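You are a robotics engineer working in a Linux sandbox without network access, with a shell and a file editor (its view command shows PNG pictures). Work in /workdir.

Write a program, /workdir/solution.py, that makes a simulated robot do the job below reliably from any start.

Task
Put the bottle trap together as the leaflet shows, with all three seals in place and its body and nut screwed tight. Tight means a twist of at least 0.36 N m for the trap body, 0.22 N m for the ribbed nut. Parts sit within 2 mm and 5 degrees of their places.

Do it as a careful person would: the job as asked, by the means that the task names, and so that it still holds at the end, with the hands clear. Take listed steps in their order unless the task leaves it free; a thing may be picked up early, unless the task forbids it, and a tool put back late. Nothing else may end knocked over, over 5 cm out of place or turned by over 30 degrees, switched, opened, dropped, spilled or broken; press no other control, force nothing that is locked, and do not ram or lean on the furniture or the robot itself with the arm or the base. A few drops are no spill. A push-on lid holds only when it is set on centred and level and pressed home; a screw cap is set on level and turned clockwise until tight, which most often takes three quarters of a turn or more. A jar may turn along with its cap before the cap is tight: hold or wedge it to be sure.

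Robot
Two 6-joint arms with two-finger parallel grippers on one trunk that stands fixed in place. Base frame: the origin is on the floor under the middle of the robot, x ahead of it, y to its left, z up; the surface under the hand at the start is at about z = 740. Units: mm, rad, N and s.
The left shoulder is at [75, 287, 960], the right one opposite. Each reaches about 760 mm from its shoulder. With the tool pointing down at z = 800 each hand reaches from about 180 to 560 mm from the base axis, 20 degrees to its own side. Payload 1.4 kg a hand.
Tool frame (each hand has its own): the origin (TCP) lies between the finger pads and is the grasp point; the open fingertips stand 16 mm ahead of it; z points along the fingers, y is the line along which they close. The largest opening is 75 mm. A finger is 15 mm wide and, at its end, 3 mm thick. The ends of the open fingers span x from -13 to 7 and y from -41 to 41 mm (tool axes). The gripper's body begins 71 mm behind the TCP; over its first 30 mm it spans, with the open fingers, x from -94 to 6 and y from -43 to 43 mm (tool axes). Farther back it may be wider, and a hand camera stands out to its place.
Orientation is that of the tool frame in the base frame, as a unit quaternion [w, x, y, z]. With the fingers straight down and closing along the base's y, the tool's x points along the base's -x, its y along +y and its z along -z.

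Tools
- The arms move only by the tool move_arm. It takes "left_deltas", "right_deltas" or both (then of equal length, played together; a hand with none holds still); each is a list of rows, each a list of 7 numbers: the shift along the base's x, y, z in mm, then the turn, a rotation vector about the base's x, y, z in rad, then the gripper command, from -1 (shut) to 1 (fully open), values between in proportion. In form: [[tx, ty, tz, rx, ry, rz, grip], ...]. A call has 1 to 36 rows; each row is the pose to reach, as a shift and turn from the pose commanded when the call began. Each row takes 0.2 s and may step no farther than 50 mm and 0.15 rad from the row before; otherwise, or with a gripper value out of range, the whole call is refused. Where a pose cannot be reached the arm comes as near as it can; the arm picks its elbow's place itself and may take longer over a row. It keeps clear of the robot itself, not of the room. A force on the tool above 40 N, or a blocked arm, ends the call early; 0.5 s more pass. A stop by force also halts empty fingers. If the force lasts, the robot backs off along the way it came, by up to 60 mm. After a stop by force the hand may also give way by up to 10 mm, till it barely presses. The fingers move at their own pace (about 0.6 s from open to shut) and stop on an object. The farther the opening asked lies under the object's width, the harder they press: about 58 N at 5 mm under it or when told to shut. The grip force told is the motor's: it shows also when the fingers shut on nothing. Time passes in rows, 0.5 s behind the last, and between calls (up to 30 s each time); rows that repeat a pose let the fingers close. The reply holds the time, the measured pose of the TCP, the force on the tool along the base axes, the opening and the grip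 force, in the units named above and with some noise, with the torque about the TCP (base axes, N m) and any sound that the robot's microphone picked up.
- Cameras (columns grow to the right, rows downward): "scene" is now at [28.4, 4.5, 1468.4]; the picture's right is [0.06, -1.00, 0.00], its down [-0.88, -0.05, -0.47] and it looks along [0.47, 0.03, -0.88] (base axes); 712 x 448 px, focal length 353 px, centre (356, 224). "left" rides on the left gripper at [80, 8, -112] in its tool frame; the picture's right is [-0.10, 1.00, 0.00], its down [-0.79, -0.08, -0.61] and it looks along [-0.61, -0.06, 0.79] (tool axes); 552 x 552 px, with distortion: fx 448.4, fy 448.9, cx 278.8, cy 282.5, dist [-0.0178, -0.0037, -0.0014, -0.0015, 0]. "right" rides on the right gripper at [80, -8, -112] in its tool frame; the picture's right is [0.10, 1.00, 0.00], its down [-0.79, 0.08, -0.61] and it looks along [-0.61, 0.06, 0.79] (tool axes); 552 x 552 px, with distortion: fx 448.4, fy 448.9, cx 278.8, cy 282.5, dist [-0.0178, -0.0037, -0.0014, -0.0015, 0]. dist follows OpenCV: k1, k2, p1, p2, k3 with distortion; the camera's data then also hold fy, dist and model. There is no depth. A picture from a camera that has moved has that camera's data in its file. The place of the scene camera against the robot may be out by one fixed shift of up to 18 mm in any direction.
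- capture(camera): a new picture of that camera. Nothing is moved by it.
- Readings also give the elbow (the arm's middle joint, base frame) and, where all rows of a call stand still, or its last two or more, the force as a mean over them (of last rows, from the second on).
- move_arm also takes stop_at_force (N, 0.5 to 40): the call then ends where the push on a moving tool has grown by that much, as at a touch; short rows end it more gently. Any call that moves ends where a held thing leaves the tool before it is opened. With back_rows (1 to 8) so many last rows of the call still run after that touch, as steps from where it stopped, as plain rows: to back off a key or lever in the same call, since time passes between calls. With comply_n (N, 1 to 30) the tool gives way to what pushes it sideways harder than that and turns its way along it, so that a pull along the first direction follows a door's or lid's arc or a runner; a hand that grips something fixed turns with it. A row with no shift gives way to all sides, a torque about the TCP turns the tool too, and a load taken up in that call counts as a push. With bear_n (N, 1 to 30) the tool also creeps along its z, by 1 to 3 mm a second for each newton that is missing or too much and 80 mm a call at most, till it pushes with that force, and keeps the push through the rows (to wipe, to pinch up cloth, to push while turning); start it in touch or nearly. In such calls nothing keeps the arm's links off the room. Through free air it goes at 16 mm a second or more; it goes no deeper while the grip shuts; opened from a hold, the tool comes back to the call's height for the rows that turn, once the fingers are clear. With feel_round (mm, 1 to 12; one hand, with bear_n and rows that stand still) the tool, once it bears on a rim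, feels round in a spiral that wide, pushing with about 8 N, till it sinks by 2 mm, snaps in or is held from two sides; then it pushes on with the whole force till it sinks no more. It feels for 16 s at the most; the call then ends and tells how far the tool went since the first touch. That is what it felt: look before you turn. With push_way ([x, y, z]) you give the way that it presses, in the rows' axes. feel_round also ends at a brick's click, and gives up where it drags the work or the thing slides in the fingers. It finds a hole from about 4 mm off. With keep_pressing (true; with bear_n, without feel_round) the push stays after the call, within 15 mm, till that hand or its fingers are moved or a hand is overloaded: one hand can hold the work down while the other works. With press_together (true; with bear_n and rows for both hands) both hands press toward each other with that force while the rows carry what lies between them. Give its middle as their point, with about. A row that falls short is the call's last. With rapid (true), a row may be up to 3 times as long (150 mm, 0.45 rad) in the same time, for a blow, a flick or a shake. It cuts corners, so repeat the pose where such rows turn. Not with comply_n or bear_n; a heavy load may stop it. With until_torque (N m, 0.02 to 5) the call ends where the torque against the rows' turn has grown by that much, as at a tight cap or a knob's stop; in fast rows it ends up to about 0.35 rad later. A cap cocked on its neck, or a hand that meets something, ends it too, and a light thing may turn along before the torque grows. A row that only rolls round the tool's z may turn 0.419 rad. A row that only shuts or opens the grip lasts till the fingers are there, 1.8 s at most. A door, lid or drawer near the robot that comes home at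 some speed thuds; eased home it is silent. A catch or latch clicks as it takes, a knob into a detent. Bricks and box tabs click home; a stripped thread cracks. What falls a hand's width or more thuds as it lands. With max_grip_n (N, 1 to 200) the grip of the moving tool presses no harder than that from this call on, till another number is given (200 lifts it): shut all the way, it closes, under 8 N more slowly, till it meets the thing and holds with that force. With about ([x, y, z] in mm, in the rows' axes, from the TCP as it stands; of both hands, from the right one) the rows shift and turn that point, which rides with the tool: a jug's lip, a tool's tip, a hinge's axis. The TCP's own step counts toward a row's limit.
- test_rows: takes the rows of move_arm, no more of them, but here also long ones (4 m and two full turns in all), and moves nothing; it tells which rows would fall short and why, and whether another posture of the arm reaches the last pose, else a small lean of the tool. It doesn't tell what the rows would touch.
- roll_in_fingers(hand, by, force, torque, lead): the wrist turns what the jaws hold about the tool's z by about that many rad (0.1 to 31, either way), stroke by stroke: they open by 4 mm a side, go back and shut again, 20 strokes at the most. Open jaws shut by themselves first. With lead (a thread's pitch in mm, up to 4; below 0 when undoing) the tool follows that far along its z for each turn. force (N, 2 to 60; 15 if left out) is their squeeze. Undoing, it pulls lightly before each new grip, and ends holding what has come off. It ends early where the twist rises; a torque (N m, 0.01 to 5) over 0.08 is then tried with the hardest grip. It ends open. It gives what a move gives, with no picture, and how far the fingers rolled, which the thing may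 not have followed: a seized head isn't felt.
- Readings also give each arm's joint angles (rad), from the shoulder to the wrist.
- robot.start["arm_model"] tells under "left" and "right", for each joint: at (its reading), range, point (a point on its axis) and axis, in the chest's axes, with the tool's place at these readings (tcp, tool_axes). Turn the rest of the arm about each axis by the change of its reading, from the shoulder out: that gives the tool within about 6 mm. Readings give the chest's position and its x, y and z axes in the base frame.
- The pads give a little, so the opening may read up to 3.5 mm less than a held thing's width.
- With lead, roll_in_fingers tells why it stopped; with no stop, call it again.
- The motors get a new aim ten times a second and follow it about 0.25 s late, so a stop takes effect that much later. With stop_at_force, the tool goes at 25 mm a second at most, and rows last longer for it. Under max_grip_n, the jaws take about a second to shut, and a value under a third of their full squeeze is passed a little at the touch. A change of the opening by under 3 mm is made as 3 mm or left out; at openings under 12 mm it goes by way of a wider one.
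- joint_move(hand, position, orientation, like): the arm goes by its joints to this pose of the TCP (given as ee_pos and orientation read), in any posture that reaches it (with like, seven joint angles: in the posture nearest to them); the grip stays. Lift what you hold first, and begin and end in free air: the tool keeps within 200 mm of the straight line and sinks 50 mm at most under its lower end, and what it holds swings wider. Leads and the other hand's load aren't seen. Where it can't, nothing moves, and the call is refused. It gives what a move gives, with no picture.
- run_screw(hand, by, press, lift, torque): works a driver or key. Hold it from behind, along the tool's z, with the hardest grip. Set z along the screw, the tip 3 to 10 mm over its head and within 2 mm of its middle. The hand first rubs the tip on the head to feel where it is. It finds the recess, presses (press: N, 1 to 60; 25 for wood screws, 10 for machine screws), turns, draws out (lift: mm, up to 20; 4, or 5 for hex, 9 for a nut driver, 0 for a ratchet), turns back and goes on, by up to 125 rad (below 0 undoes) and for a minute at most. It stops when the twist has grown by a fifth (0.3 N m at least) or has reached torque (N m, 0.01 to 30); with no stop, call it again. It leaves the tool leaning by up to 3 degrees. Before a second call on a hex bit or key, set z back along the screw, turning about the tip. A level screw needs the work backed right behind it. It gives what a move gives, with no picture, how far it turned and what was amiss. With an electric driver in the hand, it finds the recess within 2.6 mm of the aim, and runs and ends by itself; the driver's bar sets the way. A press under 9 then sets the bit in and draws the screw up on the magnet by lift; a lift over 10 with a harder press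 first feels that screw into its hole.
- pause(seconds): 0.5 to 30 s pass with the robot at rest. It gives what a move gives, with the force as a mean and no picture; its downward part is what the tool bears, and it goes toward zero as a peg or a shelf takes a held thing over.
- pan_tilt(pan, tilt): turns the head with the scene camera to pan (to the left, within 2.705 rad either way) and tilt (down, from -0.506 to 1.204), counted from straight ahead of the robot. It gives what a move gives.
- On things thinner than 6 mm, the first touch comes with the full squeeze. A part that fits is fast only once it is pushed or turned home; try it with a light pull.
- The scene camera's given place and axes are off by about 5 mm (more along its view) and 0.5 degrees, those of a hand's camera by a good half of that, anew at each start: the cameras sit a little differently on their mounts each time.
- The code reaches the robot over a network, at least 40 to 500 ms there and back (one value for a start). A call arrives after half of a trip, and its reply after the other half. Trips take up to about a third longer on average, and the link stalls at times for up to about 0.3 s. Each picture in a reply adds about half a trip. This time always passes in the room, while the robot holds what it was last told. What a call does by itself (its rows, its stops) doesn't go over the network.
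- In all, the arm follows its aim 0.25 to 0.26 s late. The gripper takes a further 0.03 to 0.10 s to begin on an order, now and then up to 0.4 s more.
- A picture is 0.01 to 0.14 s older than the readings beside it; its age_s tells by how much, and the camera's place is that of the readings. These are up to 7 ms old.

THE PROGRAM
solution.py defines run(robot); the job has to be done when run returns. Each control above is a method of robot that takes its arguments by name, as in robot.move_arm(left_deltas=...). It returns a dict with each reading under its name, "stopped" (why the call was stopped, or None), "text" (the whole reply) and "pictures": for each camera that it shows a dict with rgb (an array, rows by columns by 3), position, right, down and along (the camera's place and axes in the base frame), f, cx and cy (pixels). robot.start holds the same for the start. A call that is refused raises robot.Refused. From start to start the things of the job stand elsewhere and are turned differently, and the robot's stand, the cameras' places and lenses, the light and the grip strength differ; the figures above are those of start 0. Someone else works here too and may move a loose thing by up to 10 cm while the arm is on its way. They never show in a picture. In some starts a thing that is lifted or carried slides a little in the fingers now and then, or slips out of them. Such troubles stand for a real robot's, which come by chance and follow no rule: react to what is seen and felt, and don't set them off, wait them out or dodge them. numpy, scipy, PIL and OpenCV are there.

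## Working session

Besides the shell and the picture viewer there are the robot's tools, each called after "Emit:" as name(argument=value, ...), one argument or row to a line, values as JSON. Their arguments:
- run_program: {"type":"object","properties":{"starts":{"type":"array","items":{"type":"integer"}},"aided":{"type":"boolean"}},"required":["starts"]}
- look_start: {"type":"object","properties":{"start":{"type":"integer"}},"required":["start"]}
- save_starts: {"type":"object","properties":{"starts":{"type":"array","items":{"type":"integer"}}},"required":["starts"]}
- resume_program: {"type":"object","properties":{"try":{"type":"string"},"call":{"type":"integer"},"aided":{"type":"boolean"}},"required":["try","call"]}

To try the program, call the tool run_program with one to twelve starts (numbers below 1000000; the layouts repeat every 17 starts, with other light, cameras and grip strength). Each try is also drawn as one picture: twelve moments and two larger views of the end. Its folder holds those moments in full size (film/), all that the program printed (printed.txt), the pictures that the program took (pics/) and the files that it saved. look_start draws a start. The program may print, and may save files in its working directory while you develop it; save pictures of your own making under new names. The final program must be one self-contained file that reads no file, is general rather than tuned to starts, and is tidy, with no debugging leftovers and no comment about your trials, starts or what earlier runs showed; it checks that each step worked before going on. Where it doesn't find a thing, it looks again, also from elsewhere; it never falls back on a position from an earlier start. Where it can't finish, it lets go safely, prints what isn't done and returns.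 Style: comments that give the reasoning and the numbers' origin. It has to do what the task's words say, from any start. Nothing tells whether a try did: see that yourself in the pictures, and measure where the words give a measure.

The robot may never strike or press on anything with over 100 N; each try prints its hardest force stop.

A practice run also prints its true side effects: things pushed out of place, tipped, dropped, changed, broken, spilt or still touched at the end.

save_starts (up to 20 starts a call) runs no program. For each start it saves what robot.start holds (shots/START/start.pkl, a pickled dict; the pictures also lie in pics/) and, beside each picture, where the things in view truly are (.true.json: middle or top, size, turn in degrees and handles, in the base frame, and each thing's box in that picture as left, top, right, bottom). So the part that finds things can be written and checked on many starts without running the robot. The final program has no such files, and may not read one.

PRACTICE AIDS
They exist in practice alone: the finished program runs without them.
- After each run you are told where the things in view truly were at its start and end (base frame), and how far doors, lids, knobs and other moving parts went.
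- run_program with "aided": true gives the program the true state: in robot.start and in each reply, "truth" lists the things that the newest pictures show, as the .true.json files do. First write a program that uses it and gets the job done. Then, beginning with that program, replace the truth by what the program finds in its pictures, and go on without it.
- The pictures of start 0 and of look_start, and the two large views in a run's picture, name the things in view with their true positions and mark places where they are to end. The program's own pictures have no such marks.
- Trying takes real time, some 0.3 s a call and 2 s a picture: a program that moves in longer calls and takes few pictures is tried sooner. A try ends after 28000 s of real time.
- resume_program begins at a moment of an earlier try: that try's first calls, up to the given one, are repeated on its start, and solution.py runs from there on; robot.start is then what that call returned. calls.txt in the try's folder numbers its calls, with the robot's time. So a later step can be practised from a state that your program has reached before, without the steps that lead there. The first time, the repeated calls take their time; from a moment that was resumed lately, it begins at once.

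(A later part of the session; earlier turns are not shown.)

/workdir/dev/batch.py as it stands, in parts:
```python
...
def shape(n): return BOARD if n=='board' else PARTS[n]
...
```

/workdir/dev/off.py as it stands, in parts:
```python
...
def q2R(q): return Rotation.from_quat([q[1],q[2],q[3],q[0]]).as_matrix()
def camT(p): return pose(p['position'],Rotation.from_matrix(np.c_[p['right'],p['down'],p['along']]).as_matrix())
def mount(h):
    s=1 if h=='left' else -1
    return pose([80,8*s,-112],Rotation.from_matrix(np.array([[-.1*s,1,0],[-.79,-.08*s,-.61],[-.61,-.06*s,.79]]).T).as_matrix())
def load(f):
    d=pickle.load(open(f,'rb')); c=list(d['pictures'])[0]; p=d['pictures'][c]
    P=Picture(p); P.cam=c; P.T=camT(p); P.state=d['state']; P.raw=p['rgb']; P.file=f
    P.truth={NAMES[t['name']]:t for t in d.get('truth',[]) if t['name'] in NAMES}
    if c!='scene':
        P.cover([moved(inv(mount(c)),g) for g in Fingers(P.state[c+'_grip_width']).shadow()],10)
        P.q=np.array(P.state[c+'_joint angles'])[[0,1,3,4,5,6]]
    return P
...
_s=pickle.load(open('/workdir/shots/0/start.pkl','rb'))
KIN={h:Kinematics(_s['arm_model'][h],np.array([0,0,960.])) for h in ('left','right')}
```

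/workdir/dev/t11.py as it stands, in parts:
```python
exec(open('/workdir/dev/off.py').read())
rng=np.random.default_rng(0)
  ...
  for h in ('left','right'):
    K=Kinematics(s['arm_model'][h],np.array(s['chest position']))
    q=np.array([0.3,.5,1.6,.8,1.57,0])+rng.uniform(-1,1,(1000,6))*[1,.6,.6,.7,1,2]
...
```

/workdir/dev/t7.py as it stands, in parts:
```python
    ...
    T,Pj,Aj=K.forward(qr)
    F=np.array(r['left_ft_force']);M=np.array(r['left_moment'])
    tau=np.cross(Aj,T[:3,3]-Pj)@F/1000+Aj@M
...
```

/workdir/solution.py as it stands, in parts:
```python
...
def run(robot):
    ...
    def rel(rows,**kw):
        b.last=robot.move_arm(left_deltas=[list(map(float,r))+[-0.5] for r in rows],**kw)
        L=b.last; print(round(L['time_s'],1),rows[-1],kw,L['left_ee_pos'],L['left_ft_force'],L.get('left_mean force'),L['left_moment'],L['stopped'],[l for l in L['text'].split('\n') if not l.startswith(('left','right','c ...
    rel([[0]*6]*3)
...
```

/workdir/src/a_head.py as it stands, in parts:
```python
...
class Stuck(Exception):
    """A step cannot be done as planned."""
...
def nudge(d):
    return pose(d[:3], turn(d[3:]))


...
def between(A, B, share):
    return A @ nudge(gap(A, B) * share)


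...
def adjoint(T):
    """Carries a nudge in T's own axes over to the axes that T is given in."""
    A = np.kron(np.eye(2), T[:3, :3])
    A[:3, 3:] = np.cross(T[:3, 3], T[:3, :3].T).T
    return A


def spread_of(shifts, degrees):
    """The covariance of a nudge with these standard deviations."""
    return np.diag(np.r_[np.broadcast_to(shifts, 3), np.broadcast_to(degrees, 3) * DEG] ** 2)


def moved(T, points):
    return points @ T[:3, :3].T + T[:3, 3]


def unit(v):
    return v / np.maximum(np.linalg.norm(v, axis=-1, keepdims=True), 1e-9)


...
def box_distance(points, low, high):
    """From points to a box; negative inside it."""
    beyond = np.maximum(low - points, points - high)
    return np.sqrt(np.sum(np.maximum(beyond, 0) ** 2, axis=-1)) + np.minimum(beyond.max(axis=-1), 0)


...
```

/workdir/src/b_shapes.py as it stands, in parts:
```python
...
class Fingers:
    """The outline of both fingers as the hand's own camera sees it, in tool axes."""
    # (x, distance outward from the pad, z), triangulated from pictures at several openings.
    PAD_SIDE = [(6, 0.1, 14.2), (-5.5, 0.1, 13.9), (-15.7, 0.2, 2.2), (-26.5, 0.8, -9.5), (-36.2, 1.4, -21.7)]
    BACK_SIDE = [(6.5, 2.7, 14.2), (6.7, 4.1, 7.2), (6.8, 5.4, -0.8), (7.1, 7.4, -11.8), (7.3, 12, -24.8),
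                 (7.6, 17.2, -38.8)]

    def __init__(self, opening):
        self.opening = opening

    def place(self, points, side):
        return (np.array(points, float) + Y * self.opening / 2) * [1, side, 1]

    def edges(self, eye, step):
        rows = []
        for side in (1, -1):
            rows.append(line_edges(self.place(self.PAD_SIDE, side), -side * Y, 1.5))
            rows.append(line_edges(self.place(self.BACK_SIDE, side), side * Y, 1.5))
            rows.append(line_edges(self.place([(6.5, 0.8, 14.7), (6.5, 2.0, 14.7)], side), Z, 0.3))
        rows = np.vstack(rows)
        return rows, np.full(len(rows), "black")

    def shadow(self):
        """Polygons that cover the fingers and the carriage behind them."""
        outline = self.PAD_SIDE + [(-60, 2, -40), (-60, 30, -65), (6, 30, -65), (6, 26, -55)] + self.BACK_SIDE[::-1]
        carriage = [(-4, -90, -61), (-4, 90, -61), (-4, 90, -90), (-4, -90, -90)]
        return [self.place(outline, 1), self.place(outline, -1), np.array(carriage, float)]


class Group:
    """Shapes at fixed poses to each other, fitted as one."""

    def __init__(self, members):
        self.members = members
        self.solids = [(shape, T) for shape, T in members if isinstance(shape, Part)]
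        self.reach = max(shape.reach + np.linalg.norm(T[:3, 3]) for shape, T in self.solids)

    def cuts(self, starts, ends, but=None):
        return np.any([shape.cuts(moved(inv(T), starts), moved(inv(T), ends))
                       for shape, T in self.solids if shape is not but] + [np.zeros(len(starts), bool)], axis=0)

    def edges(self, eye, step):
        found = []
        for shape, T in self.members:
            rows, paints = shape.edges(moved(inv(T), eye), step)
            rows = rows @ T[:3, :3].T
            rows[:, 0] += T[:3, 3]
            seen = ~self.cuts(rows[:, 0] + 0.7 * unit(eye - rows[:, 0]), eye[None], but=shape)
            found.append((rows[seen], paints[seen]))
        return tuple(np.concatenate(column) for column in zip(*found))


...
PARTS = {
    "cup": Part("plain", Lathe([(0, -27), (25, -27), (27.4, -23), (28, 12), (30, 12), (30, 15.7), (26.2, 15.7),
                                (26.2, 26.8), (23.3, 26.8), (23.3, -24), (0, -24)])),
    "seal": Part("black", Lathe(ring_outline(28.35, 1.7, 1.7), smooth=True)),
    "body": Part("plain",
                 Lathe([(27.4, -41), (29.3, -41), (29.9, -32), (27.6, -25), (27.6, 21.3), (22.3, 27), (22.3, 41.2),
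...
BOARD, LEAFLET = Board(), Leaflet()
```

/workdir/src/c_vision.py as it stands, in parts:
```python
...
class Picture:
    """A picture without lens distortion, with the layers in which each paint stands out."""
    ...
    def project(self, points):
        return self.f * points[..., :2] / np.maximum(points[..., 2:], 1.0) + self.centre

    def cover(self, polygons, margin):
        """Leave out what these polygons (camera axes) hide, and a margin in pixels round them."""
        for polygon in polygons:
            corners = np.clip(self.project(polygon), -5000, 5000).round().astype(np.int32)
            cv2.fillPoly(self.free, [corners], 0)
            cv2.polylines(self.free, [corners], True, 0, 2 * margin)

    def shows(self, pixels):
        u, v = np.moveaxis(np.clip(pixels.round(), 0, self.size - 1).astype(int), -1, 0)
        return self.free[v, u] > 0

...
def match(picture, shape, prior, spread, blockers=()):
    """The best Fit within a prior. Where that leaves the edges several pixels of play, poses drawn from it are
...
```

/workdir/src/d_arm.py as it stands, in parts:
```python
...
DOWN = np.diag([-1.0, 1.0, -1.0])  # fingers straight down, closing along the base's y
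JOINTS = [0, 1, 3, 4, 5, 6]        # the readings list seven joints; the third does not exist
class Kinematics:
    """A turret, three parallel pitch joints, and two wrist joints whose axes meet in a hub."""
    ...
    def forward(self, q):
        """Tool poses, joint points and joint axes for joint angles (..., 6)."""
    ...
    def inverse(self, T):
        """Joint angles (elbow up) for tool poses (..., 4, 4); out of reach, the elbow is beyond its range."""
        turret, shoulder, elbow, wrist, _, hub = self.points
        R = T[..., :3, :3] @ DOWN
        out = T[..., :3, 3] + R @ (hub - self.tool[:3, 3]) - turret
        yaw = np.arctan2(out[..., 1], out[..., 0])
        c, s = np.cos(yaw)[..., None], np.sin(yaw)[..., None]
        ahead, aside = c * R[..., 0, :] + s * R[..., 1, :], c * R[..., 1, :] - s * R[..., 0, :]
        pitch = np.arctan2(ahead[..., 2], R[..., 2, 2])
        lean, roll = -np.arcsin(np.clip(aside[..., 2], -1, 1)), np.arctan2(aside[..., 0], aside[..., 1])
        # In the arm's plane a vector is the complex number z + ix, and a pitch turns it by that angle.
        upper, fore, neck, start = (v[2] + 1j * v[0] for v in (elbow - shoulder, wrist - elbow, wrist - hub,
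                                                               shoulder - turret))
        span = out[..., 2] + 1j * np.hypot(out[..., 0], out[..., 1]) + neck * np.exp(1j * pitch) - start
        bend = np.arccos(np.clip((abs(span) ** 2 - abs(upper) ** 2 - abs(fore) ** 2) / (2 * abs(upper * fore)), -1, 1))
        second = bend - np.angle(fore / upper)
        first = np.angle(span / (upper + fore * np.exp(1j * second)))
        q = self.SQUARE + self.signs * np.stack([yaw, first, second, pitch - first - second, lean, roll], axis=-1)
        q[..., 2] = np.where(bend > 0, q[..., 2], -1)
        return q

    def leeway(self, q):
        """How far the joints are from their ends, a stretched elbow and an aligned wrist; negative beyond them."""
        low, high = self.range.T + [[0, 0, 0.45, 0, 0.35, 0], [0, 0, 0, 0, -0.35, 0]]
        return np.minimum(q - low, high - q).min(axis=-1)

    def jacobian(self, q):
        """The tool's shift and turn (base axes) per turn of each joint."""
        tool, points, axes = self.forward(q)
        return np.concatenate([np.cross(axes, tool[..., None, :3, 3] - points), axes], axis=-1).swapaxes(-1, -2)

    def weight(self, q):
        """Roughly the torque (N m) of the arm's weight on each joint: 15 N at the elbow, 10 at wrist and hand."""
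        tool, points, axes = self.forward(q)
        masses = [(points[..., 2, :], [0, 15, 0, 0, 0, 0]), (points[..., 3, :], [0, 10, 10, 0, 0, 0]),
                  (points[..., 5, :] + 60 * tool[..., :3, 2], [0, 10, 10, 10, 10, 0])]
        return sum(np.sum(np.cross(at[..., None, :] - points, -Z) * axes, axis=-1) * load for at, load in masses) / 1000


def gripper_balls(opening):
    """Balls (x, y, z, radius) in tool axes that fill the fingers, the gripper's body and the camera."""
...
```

```bash
cd /workdir; python - <<'EOF'
s=open('src/b_shapes.py').read()
i=s.index("    def shadow(self):"); j=s.index("class Group:")
s=s[:i]+'''    def corners(self):
        """Sets of points whose hulls cover each finger, in two pieces, and the carriage behind them."""
        tip = self.PAD_SIDE[:4] + self.BACK_SIDE[:4] + [(7, 0, -12), (-27, 6, -11), (-6, 2.7, 14.5)]
        root = [(x, y, z) for z, back, thick in ((-10, -28, 7.4), (-36, -48, 17), (-50, -93, 28), (-66, -93, 28))
                for x in (back, 7.5) for y in (1, thick)]
        carriage = [(x, y, z) for x in (-94, -2) for y in (-60, 60) for z in (-61, -95)]
        return [self.place(piece, side) for piece in (tip, root) for side in (1, -1)] + [np.array(carriage, float)]


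'''+s[j:]
open('src/b_shapes.py','w').write(s)
s=open('src/c_vision.py').read()
i=s.index("    def cover(self"); j=s.index("    def shows(")
s=s[:i]+'''    def cover(self, points, margin):
        """Leave out what the hull of these points (camera axes) hides, and a margin in pixels round it."""
        points = points[points[:, 2] > 5]
        if len(points) > 2:
            hull = cv2.convexHull(np.clip(self.project(points), -9000, 9000).round().astype(np.int32))
            cv2.fillConvexPoly(self.free, hull, 0)
            cv2.polylines(self.free, [hull], True, 0, 2 * margin)

'''+s[j:]
open('src/c_vision.py','w').write(s)
s=open('dev/off.py').read()
s=s.replace("P.cover([moved(inv(mount(c)),g) for g in Fingers(P.state[c+'_grip_width']).shadow()],10)","[P.cover(moved(inv(mount(c)),g),8) for g in Fingers(P.state[c+'_grip_width']).corners()]")
open('dev/off.py','w').write(s)
EOF
cat > src/e_world.py <<'EOF'
# ---------------------------------------------------------------------------------------------------------------
# Where everything truly is. The arms' readings are off by degrees, so one Kalman filter learns the errors of the
# joints and of the cameras' mounts together with the places of the things, from every picture that is taken.

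class Filter:
    SIZE = 160

    def __init__(self):
        self.cov, self.used, self.members = np.zeros((self.SIZE, self.SIZE)), 0, []

    def enrol(self, member, spread):
        slot = slice(self.used, self.used + len(spread))
        self.used, self.cov[slot, slot] = slot.stop, spread
        self.members.append(member)
        return slot

    def relative(self, frame, reference):
        """The frame's pose in the reference's axes, and its nudge per error of the state."""
        T = inv(reference.pose()) @ frame.pose()
        return T, frame.rate() - adjoint(inv(T)) @ reference.rate()

    def expect(self, frame, reference):
        T, rate = self.relative(frame, reference)
        return T, rate @ self.cov @ rate.T

    def observe(self, frame, reference, seen, info, pull=0, floor=0):
        """Take in that the frame is at pose seen in the reference's axes, with this information matrix."""
        T, rate = self.relative(frame, reference)
        shared = self.cov @ rate.T
        gain = shared @ np.linalg.inv(np.eye(6) + info @ (rate @ shared + floor))
        change = gain @ (info @ gap(T, seen) + pull)
        self.cov -= gain @ info @ shared.T
        self.cov = (self.cov + self.cov.T) / 2
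        for member in self.members:
            member.correct(change[member.slot])


class Ground:
    """The base frame."""

    def pose(self):
        return np.eye(4)

    def rate(self):
        return np.zeros((6, Filter.SIZE))


GROUND = Ground()


class Frame:
    """A pose in a parent's axes, whose error is part of the filter's state."""

    def __init__(self, world, parent, local, spread):
        self.world, self.parent, self.local = world, parent, local
        self.slot = world.enrol(self, spread)

    def pose(self):
        return self.parent.pose() @ self.local

    def rate(self):
        rate = adjoint(inv(self.local)) @ self.parent.rate()
        rate[:, self.slot] += np.eye(6)
        return rate

    def correct(self, change):
        self.local = self.local @ nudge(change)

    def doubt(self, spread):
        self.world.cov[self.slot, self.slot] += spread

    def reset(self, parent, local, spread):
        """Forget what was known."""
        self.parent, self.local = parent, local
        self.world.cov[self.slot] = self.world.cov[:, self.slot] = 0
        self.doubt(spread)

    def hang(self, parent, spread):
        """From now on it moves with another parent; it may have shifted by spread in the change."""
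        change = np.eye(Filter.SIZE)
        self.local, change[self.slot] = self.world.relative(self, parent)
        self.parent, self.world.cov = parent, change @ self.world.cov @ change.T
        self.doubt(spread)


class Thing(Frame):
    def __init__(self, world, name, shape):
        super().__init__(world, GROUND, np.eye(4), np.zeros((6, 6)))
        self.name, self.shape, self.known = name, shape, False

    def root(self):
        """The thing that this one is built on."""
        return self.parent.root() if isinstance(self.parent, Thing) else self


class Hand:
    """An arm as the frame of its tool: true joint angle = reading + offset + drift + play + sag."""
    # Sizes in degrees, from fits to pictures of the board: fixed offsets, errors that change slowly with the
    # posture, backlash, and sag per N m.
    OFFSET, DRIFT, PLAY = (1.0, 1.0, 1.0, 2.0, 2.5, 3.5), (0.1, 0.1, 0.1, 0.2, 0.2, 0.2), (0.05, 0.04, 0.05, 0.1, 0.1, 0.1)
    SAG = (0, 0.1, 0.15, 0.7, 0.7, 0)
    STIFFNESS = np.array([80.0, 80, 80, 10, 10, 10])  # of the motors' control, N m per rad, measured by pressing
    STICTION = np.array([0.15, 0.35, 0.3, 0.22, 0.22, 0.22]) * DEG  # how far a joint trails its aim, at first guess

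    def __init__(self, world, name, start):
        self.world, self.name, self.side = world, name, 1 if name == "left" else -1
        self.kin = Kinematics(start["arm_model"][name], np.array(start["chest position"]))
        self.shoulder = pose(self.kin.points[1])
        self.base = Frame(world, GROUND, self.shoulder, spread_of(6, 1.0))
        self.errors = np.zeros(24)
        self.sigmas = np.r_[self.OFFSET, self.DRIFT, self.PLAY, self.SAG] * DEG
        self.slot = world.enrol(self, np.diag(self.sigmas ** 2))
        self.q = np.array(start[name + "_joint angles"])[JOINTS]
        self.aim, self.grip, self.load = self.q, 1.0, None
        self.leads = np.array([-self.STICTION, self.STICTION])  # aim less reading, after turning back and forward
        self.read(start)
        # The camera's given place is off by about 2.5 mm and 0.3 degrees, as the task says.
        self.eye = Frame(world, self, inv(self.kin.forward(self.q)[0]) @ camera_pose(start["pictures"][name]),
                         spread_of(2.7, 0.25))

    def read(self, reply):
        q = np.array(reply[self.name + "_joint angles"])[JOINTS]
        # A move lets part of the drift and the play be forgotten, over some 0.5 rad and 1 degree.
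        way = np.maximum(np.abs(q - self.q) - 0.1 * DEG, 0)
        keep = np.ones(Filter.SIZE)
        keep[self.slot][6:18] = np.exp(-np.r_[np.full(6, np.linalg.norm(way) / 0.5), way / DEG])
        self.world.cov *= np.outer(keep, keep)
        self.world.cov[self.slot, self.slot] += np.diag(self.sigmas ** 2 * (1 - keep[self.slot] ** 2))
        self.errors *= keep[self.slot]
        self.q, self.opening = q, reply[self.name + "_grip_width"]
        self.force = np.array(reply.get(self.name + "_mean force", reply[self.name + "_ft_force"]))
        self.moment = np.array(reply[self.name + "_moment"])
        self.known = None

    def correct(self, change):
        self.errors, self.known = self.errors + change, None

    def bias(self, q):
        return self.errors[:18].reshape(3, 6).sum(axis=0) + self.errors[18:] * self.kin.weight(q)

    def pose(self):
        if self.known is None:
            self.known = self.poses(self.q)
        return self.known

    def poses(self, q):
        """The tool's true poses at these readings."""
        return self.base.pose() @ inv(self.shoulder) @ self.kin.forward(q + self.bias(q))[0]

    def solve(self, T):
        """The readings at which the tool truly has these poses."""
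        q = self.kin.inverse(self.shoulder @ inv(self.base.pose()) @ T)
        return q - self.bias(q)

    def rate(self):
        q = self.q + self.bias(self.q)
        rate = adjoint(inv(self.pose()) @ self.base.pose()) @ self.base.rate()
        joints = np.kron(np.eye(2), self.kin.forward(q)[0][:3, :3].T) @ self.kin.jacobian(q)
        rate[:, self.slot] += np.hstack([joints] * 3 + [joints * self.kin.weight(q)])
        return rate

    def balls(self, q, opening, cargo=np.zeros((0, 3))):
        """Centres (..., n, 3) and radii of balls that fill the gripper, the links and what the hand carries."""
        tool, points, _ = self.kin.forward(q + self.bias(q))
        own = np.vstack([np.c_[cargo, np.zeros(len(cargo))], gripper_balls(opening)])
        elbow, wrist, motor, hub = (points[..., k, None, :] for k in (2, 3, 4, 5))
        share = np.linspace(0, 1, 6)[:, None]
        centres = [own[:, :3] @ tool[..., :3, :3].swapaxes(-1, -2) + tool[..., None, :3, 3], hub, motor,
                   wrist + share * (elbow - wrist)]
        radii = np.r_[own[:, 3], 38, 42, 48, 45, 45, 48, 55, 60]
        return moved(self.base.pose() @ inv(self.shoulder), np.concatenate(centres, axis=-2)), radii

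    def hulls(self):
        """Sets of points whose hulls cover the arm as it stands."""
        centres, radii = self.balls(self.q, self.opening)
        centres, radii = np.vstack([centres, self.shoulder[:3, 3]]), np.r_[radii, 50]
        cube = unit(np.array(np.meshgrid(*[(-1, 0, 1)] * 3), float).reshape(3, -1).T)
        chains = [(-15, -14, -9), (-13, -11), (-10,), (-9, -8, -7), (-7, -2), (-2, -1)]
        return ([moved(self.pose(), points) for points in Fingers(self.opening).corners()],
                [np.vstack([centres[k] + radii[k] * cube for k in chain]) for chain in chains])


def camera_pose(data):
    return pose(data["position"], Rotation.from_matrix(np.c_[data["right"], data["down"], data["along"]]).as_matrix())


EOF
cat > src/f_rig.py <<'EOF'
# ---------------------------------------------------------------------------------------------------------------
# Moving and looking.

class Dropped(Stuck):
    """A held thing has left the fingers."""


def paced(q, poses, shift, angle):
    """Rows along a fine path of joint angles, with steps up to shift (mm) and angle (rad), easing in and out."""
    steps = np.array([gap(a, b) for a, b in zip(poses[:-1], poses[1:])])
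    way = np.r_[0, np.cumsum(np.maximum(np.linalg.norm(steps[:, :3], axis=1) / shift,
                                        np.linalg.norm(steps[:, 3:], axis=1) / angle) + 1e-6)]
    count, speeds = 2, np.zeros(1)
    while speeds.sum() < way[-1]:
        k = np.arange(count)
        speeds, count = np.minimum(1, np.minimum((k + 1) / 2.5, (count - k - 0.5) / 3)), count + 1
    marks = np.cumsum(speeds) / speeds.sum() * way[-1]
    return np.stack([np.interp(marks, way, column) for column in q.T], axis=1)


class Rig:
    """The robot with what it knows of itself and of the room."""
    PLATE = (-300, -410, 0), (170, 410, 895)  # the plate that carries the arms, and the trunk below it
    POLE = (-20, -50, 0), (90, 50, 1500)      # the head's mast
    WALL = 470.0                              # along the board from its middle, the wall is never nearer

    def __init__(self, robot):
        self.robot, self.world = robot, Filter()
        self.hands = [Hand(self.world, name, robot.start) for name in ("left", "right")]
        self.eyes = {hand.name: hand.eye for hand in self.hands}
        self.eyes["scene"] = Frame(self.world, GROUND, np.eye(4), np.zeros((6, 6)))
        self.board, self.leaflet = Thing(self.world, "board", BOARD), Thing(self.world, "leaflet", LEAFLET)
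        self.parts = {name: Thing(self.world, name, shape) for name, shape in PARTS.items()}

    def other(self, hand):
        return self.hands[hand is self.hands[0]]

    def carried(self, hand):
        return [part for part in self.parts.values() if part.known and part.root().parent is hand]

    def cargo(self, hand):
        """Points on what the hand carries, in tool axes."""
        return np.vstack([np.zeros((0, 3))] + [moved(inv(hand.pose()) @ part.pose(), part.shape.skin)
                                               for part in self.carried(hand)])

    # -- Room

    def distance(self, points, but=()):
        """From points to the furniture, the robot's stand and the things that lie about."""
        near = [points[..., 2] - TABLE, box_distance(points, *self.PLATE), box_distance(points, *self.POLE)]
        if self.board.known:
            near.append(self.WALL - moved(inv(self.board.pose()), points)[..., 0])
        near = np.min(near, axis=0)
        for thing in [self.board, self.leaflet, *self.parts.values()]:
            if thing.known and thing not in but and thing.root().parent is GROUND:
                local = moved(inv(thing.pose()), points)
                # Only points that can come nearer than 40 mm matter.
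                close = (local[..., 2] < 55 if thing is self.board else local[..., 1] > -90 if thing is self.leaflet
                         else np.sum(local ** 2, axis=-1) < (thing.shape.reach + 90) ** 2)
                near[close] = np.minimum(near[close], thing.shape.distance(local[close]))
        return near

    def clearance(self, hand, q, opening=None, cargo=np.zeros((0, 3)), but=()):
        centres, radii = hand.balls(q, hand.opening if opening is None else opening, cargo)
        return (self.distance(centres, but) - radii).min(axis=-1)

    def apart(self, hand, q, cargo=np.zeros((0, 3))):
        """The gap to the other arm as it stands."""
        other = self.other(hand)
        (mine, small), (theirs, large) = hand.balls(q, hand.opening, cargo), other.balls(other.q, other.opening,
                                                                                        self.cargo(other))
        squares = np.sum(mine ** 2, axis=-1)[..., None] + np.sum(theirs ** 2, axis=-1) - 2 * mine @ theirs.T
        return (np.sqrt(np.maximum(squares, 0)) - small[:, None] - large).min(axis=(-1, -2))

    # -- Moving

    def take_reply(self, reply):
        for hand in self.hands:
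            hand.read(reply)
        self.reply = reply

    def drive(self, aims, **options):
        """Send rows of joint aims ({hand: rows}) as tool poses. Returns why it stopped early, if it did."""
        count = max(len(rows) for rows in aims.values())
        aims = {hand: np.vstack([rows] + [rows[-1]] * (count - len(rows))) for hand, rows in aims.items()}
        for part in np.array_split(np.arange(count), -(-count // 36)):
            deltas = {}
            for hand, rows in aims.items():
                start, spin, deltas[hand.name + "_deltas"] = hand.kin.forward(hand.aim)[0], np.zeros(3), []
                for T in hand.kin.forward(rows[part])[0]:
                    short = Rotation.from_matrix(T[:3, :3] @ start[:3, :3].T).as_rotvec()
                    spin = min(short, short - 2 * np.pi * unit(short), key=lambda v: np.linalg.norm(v - spin))
                    deltas[hand.name + "_deltas"].append(np.r_[T[:3, 3] - start[:3, 3], spin, hand.grip].tolist())
            self.take_reply(self.robot.move_arm(**deltas, **options))
            stopped = self.reply["stopped"] or ("out of reach" in self.reply["text"] and "out of reach")
            for hand, rows in aims.items():
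                hand.aim = hand.q if stopped else rows[part[-1]]
            if stopped:
                return stopped

    def follow(self, paths, shift=42.0, angle=0.135, **options):
        """Move along fine paths of joint angles ({hand: path}) through free air. Each joint's aim leads it by
        as much as friction was last seen to hold it back."""
        aims, sides = {}, {}
        for hand, path in paths.items():
            rows, aims[hand] = paced(path, hand.kin.forward(path)[0], shift, angle), []
            middle, half = hand.leads.mean(axis=0), np.maximum(np.diff(hand.leads, axis=0)[0] / 2, 1e-4)
            side, before = np.clip((hand.aim - hand.q - middle) / half, -1, 1), hand.q
            for row in rows:
                side, before = np.clip(side + (row - before) / (0.06 * DEG), -1, 1), row
                aims[hand].append(row + middle + half * side)
            aims[hand], sides[hand] = np.array(aims[hand]), side
        stopped = self.drive(aims, **options)
        if stopped:
            raise Stuck(stopped)
        for hand, side in sides.items():
            lead = hand.aim - hand.q
            for j in np.flatnonzero((np.abs(side) == 1) & (np.abs(lead) < 1.2 * DEG)):
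                hand.leads[int(side[j] > 0), j] += 0.25 * (lead[j] - hand.leads[int(side[j] > 0), j])

    def line(self, hand, *goals):
        """Joint angles along straight lines through these true tool poses."""
        ends = [hand.pose(), *goals]
        path = hand.solve(np.array([between(a, b, share) for a, b in zip(ends[:-1], ends[1:])
                                    for share in np.linspace(0, 1, 12)]))
        if hand.kin.leeway(path[1:]).min() < min(-0.02, hand.kin.leeway(hand.q) - 0.01):
            raise Stuck("a straight move leaves the reach of the arm")
        return path

    def glide(self, hand, *goals, speed=60.0):
        self.follow({hand: self.line(hand, *goals)}, shift=speed * 0.2, angle=min(0.13, speed * 0.002))

    def route(self, hand, goal):
        """A smooth path to these joint angles that keeps clear of everything, or None. It is a Bezier curve in
        joint space; its inner points are the ends raised, and then scattered more and more."""
        cargo, random = self.cargo(hand), np.random.default_rng(0)
        t = np.linspace(0, 1, 41)[:, None]
        weights = np.hstack([(1 - t) ** 3, 3 * t * (1 - t) ** 2, 3 * t * t * (1 - t), t ** 3])
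        ends = np.array([hand.q, goal])
        ups = np.array([np.linalg.lstsq(hand.kin.jacobian(q) * np.r_[1, 1, 1, 50, 50, 50][:, None], np.r_[Z, 0, 0, 0],
                                        rcond=None)[0] for q in ends])

        def room(paths):
            return np.minimum(self.clearance(hand, paths, cargo=cargo), self.apart(hand, paths, cargo) - 25)

        for scatter in (0, 0.15, 0.3, 0.5, 0.7):
            heights = np.array([(a, b) for a in (0, 60, 130, 220) for b in (0, 60, 130, 220)])
            inner = ends + np.diff(ends, axis=0) * [[1], [-1]] * (heights[..., None] == 0) / 3 + heights[..., None] * ups
            inner = np.repeat(inner, 3 if scatter else 1, axis=0)
            inner = inner + scatter * random.standard_normal(inner.shape)
            paths = weights @ np.concatenate([np.tile(hand.q, (len(inner), 1, 1)), inner,
                                              np.tile(goal, (len(inner), 1, 1))], axis=1)
            paths = paths[hand.kin.leeway(paths).min(axis=1) >= min(0.02, hand.kin.leeway(ends).min() - 0.005)]
            for path in paths[np.argsort(np.linalg.norm(np.diff(paths, axis=1), axis=2).sum(axis=1))]:
                # 25 mm to spare on the way, for the arm cuts corners; near its ends no less than it has there.
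                tips = hand.poses(path)[:, :3, 3]
                have = room(path)
                need = np.minimum(25, np.min([have[k] - 1 + 0.2 * np.linalg.norm(tips - tips[k], axis=1)
                                              for k in (0, -1)], axis=0))
                if (have >= need).all():
                    return path

    def travel(self, hand, goal, then=()):
        """Go to these joint angles; the other arm gives way if it would hinder that or the poses to follow."""
        other, needs = self.other(hand), np.array([goal, *(hand.solve(T) for T in then)])
        path = self.route(hand, goal) if self.apart(hand, needs, self.cargo(hand)).min() > 40 else None
        if path is None:
            self.park(other)
            path = self.route(hand, goal)
        if path is None:
            raise Stuck("no free way for the %s arm" % hand.name)
        self.follow({hand: path})

    def park(self, *hands):
        """Move arms out to their own sides, where they hide nothing from the head."""
        paths = {}
        for hand in hands:
            goal = hand.solve(pose([250, hand.side * (350 + 30 * hand.side), 990], DOWN))
            if np.abs(goal - hand.q).max() > 0.1:
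                paths[hand] = self.route(hand, goal)
                if paths[hand] is None:
                    raise Stuck("no free way for the %s arm" % hand.name)
        if paths:
            self.follow(paths)

    def fingers(self, hand, opening, **options):
        hand.grip = float(np.clip(opening / 37.5 - 1, -1, 1))
        return self.drive({hand: hand.aim[None]}, **options)

    def lean(self, hand, T, force, rows=4, torque=(0, 0, 0), **options):
        """Press with this force, the tool being at pose T. The joints are springs, so each is aimed as far
        beyond as its share of the force takes; a straight line beyond would also push sideways."""
        q = hand.solve(T)
        aim = q + hand.kin.jacobian(q).T @ np.r_[np.array(force) / 1000, torque] / hand.STIFFNESS
        shares = np.linspace(0, 1, rows + 1)[1:, None]
        return self.drive({hand: np.vstack([hand.aim + shares * (aim - hand.aim), aim, aim])}, **options)

    # -- Looking

    def picture(self, camera):
        picture = Picture(self.robot.capture(camera=camera)["pictures"][camera])
        picture.camera, picture.eye = camera, self.eyes[camera]
        return picture

    def mask(self, picture):
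        view = inv(picture.eye.pose())
        for hand in self.hands:
            gripper, links = hand.hulls()
            for points in gripper + ([] if hand.name == picture.camera else links):
                picture.cover(moved(view, points), 4)

    def blockers(self, picture, but):
        view = inv(picture.eye.pose())
        return [(part.shape, view @ part.pose()) for part in self.parts.values() if part.known and part is not but]

    def measure(self, picture, thing, least=0.35):
        """Fit a thing to the picture and take that in. Returns its quality, or None if it is not in view."""
        prior, spread = self.world.expect(thing, picture.eye)
        # No fit is trusted beyond 0.2 mm and 0.25 degrees: the outlines are not better than that.
        floor = spread_of(0.2, 0.1 if thing is self.board else 0.25)
        fit = match(picture, thing.shape, prior, spread + floor, self.blockers(picture, thing))
        if fit.count < 20 or fit.share < 0.15:
            return None
        if fit.quality < least or fit.surprise > 25:
            return 0.0
        self.world.observe(thing, picture.eye, fit.pose, fit.info, fit.pull, floor)
        return fit.quality

    def look(self, camera, *things):
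        """Take a picture and measure the board, these things, and the others that are in view."""
        picture = self.picture(camera)
        self.mask(picture)
        rest = [part for part in self.parts.values() if part.known and part not in things]
        return {thing: self.measure(picture, thing, 0.35 if thing not in rest else 0.5)
                for thing in [self.board, *things, *rest]}

    def calibrate_mounts(self):
        """The fingers in the first pictures tell where each camera sits on its hand."""
        for hand in self.hands:
            prior, spread = self.world.expect(hand, hand.eye)
            fit = match(Picture(self.robot.start["pictures"][hand.name]), Fingers(hand.opening), prior, spread)
            if fit.quality > 0.5:
                self.world.observe(hand, hand.eye, fit.pose, fit.info, fit.pull, spread_of(0.3, 0.2))


EOF
```

```text
(no output)
```

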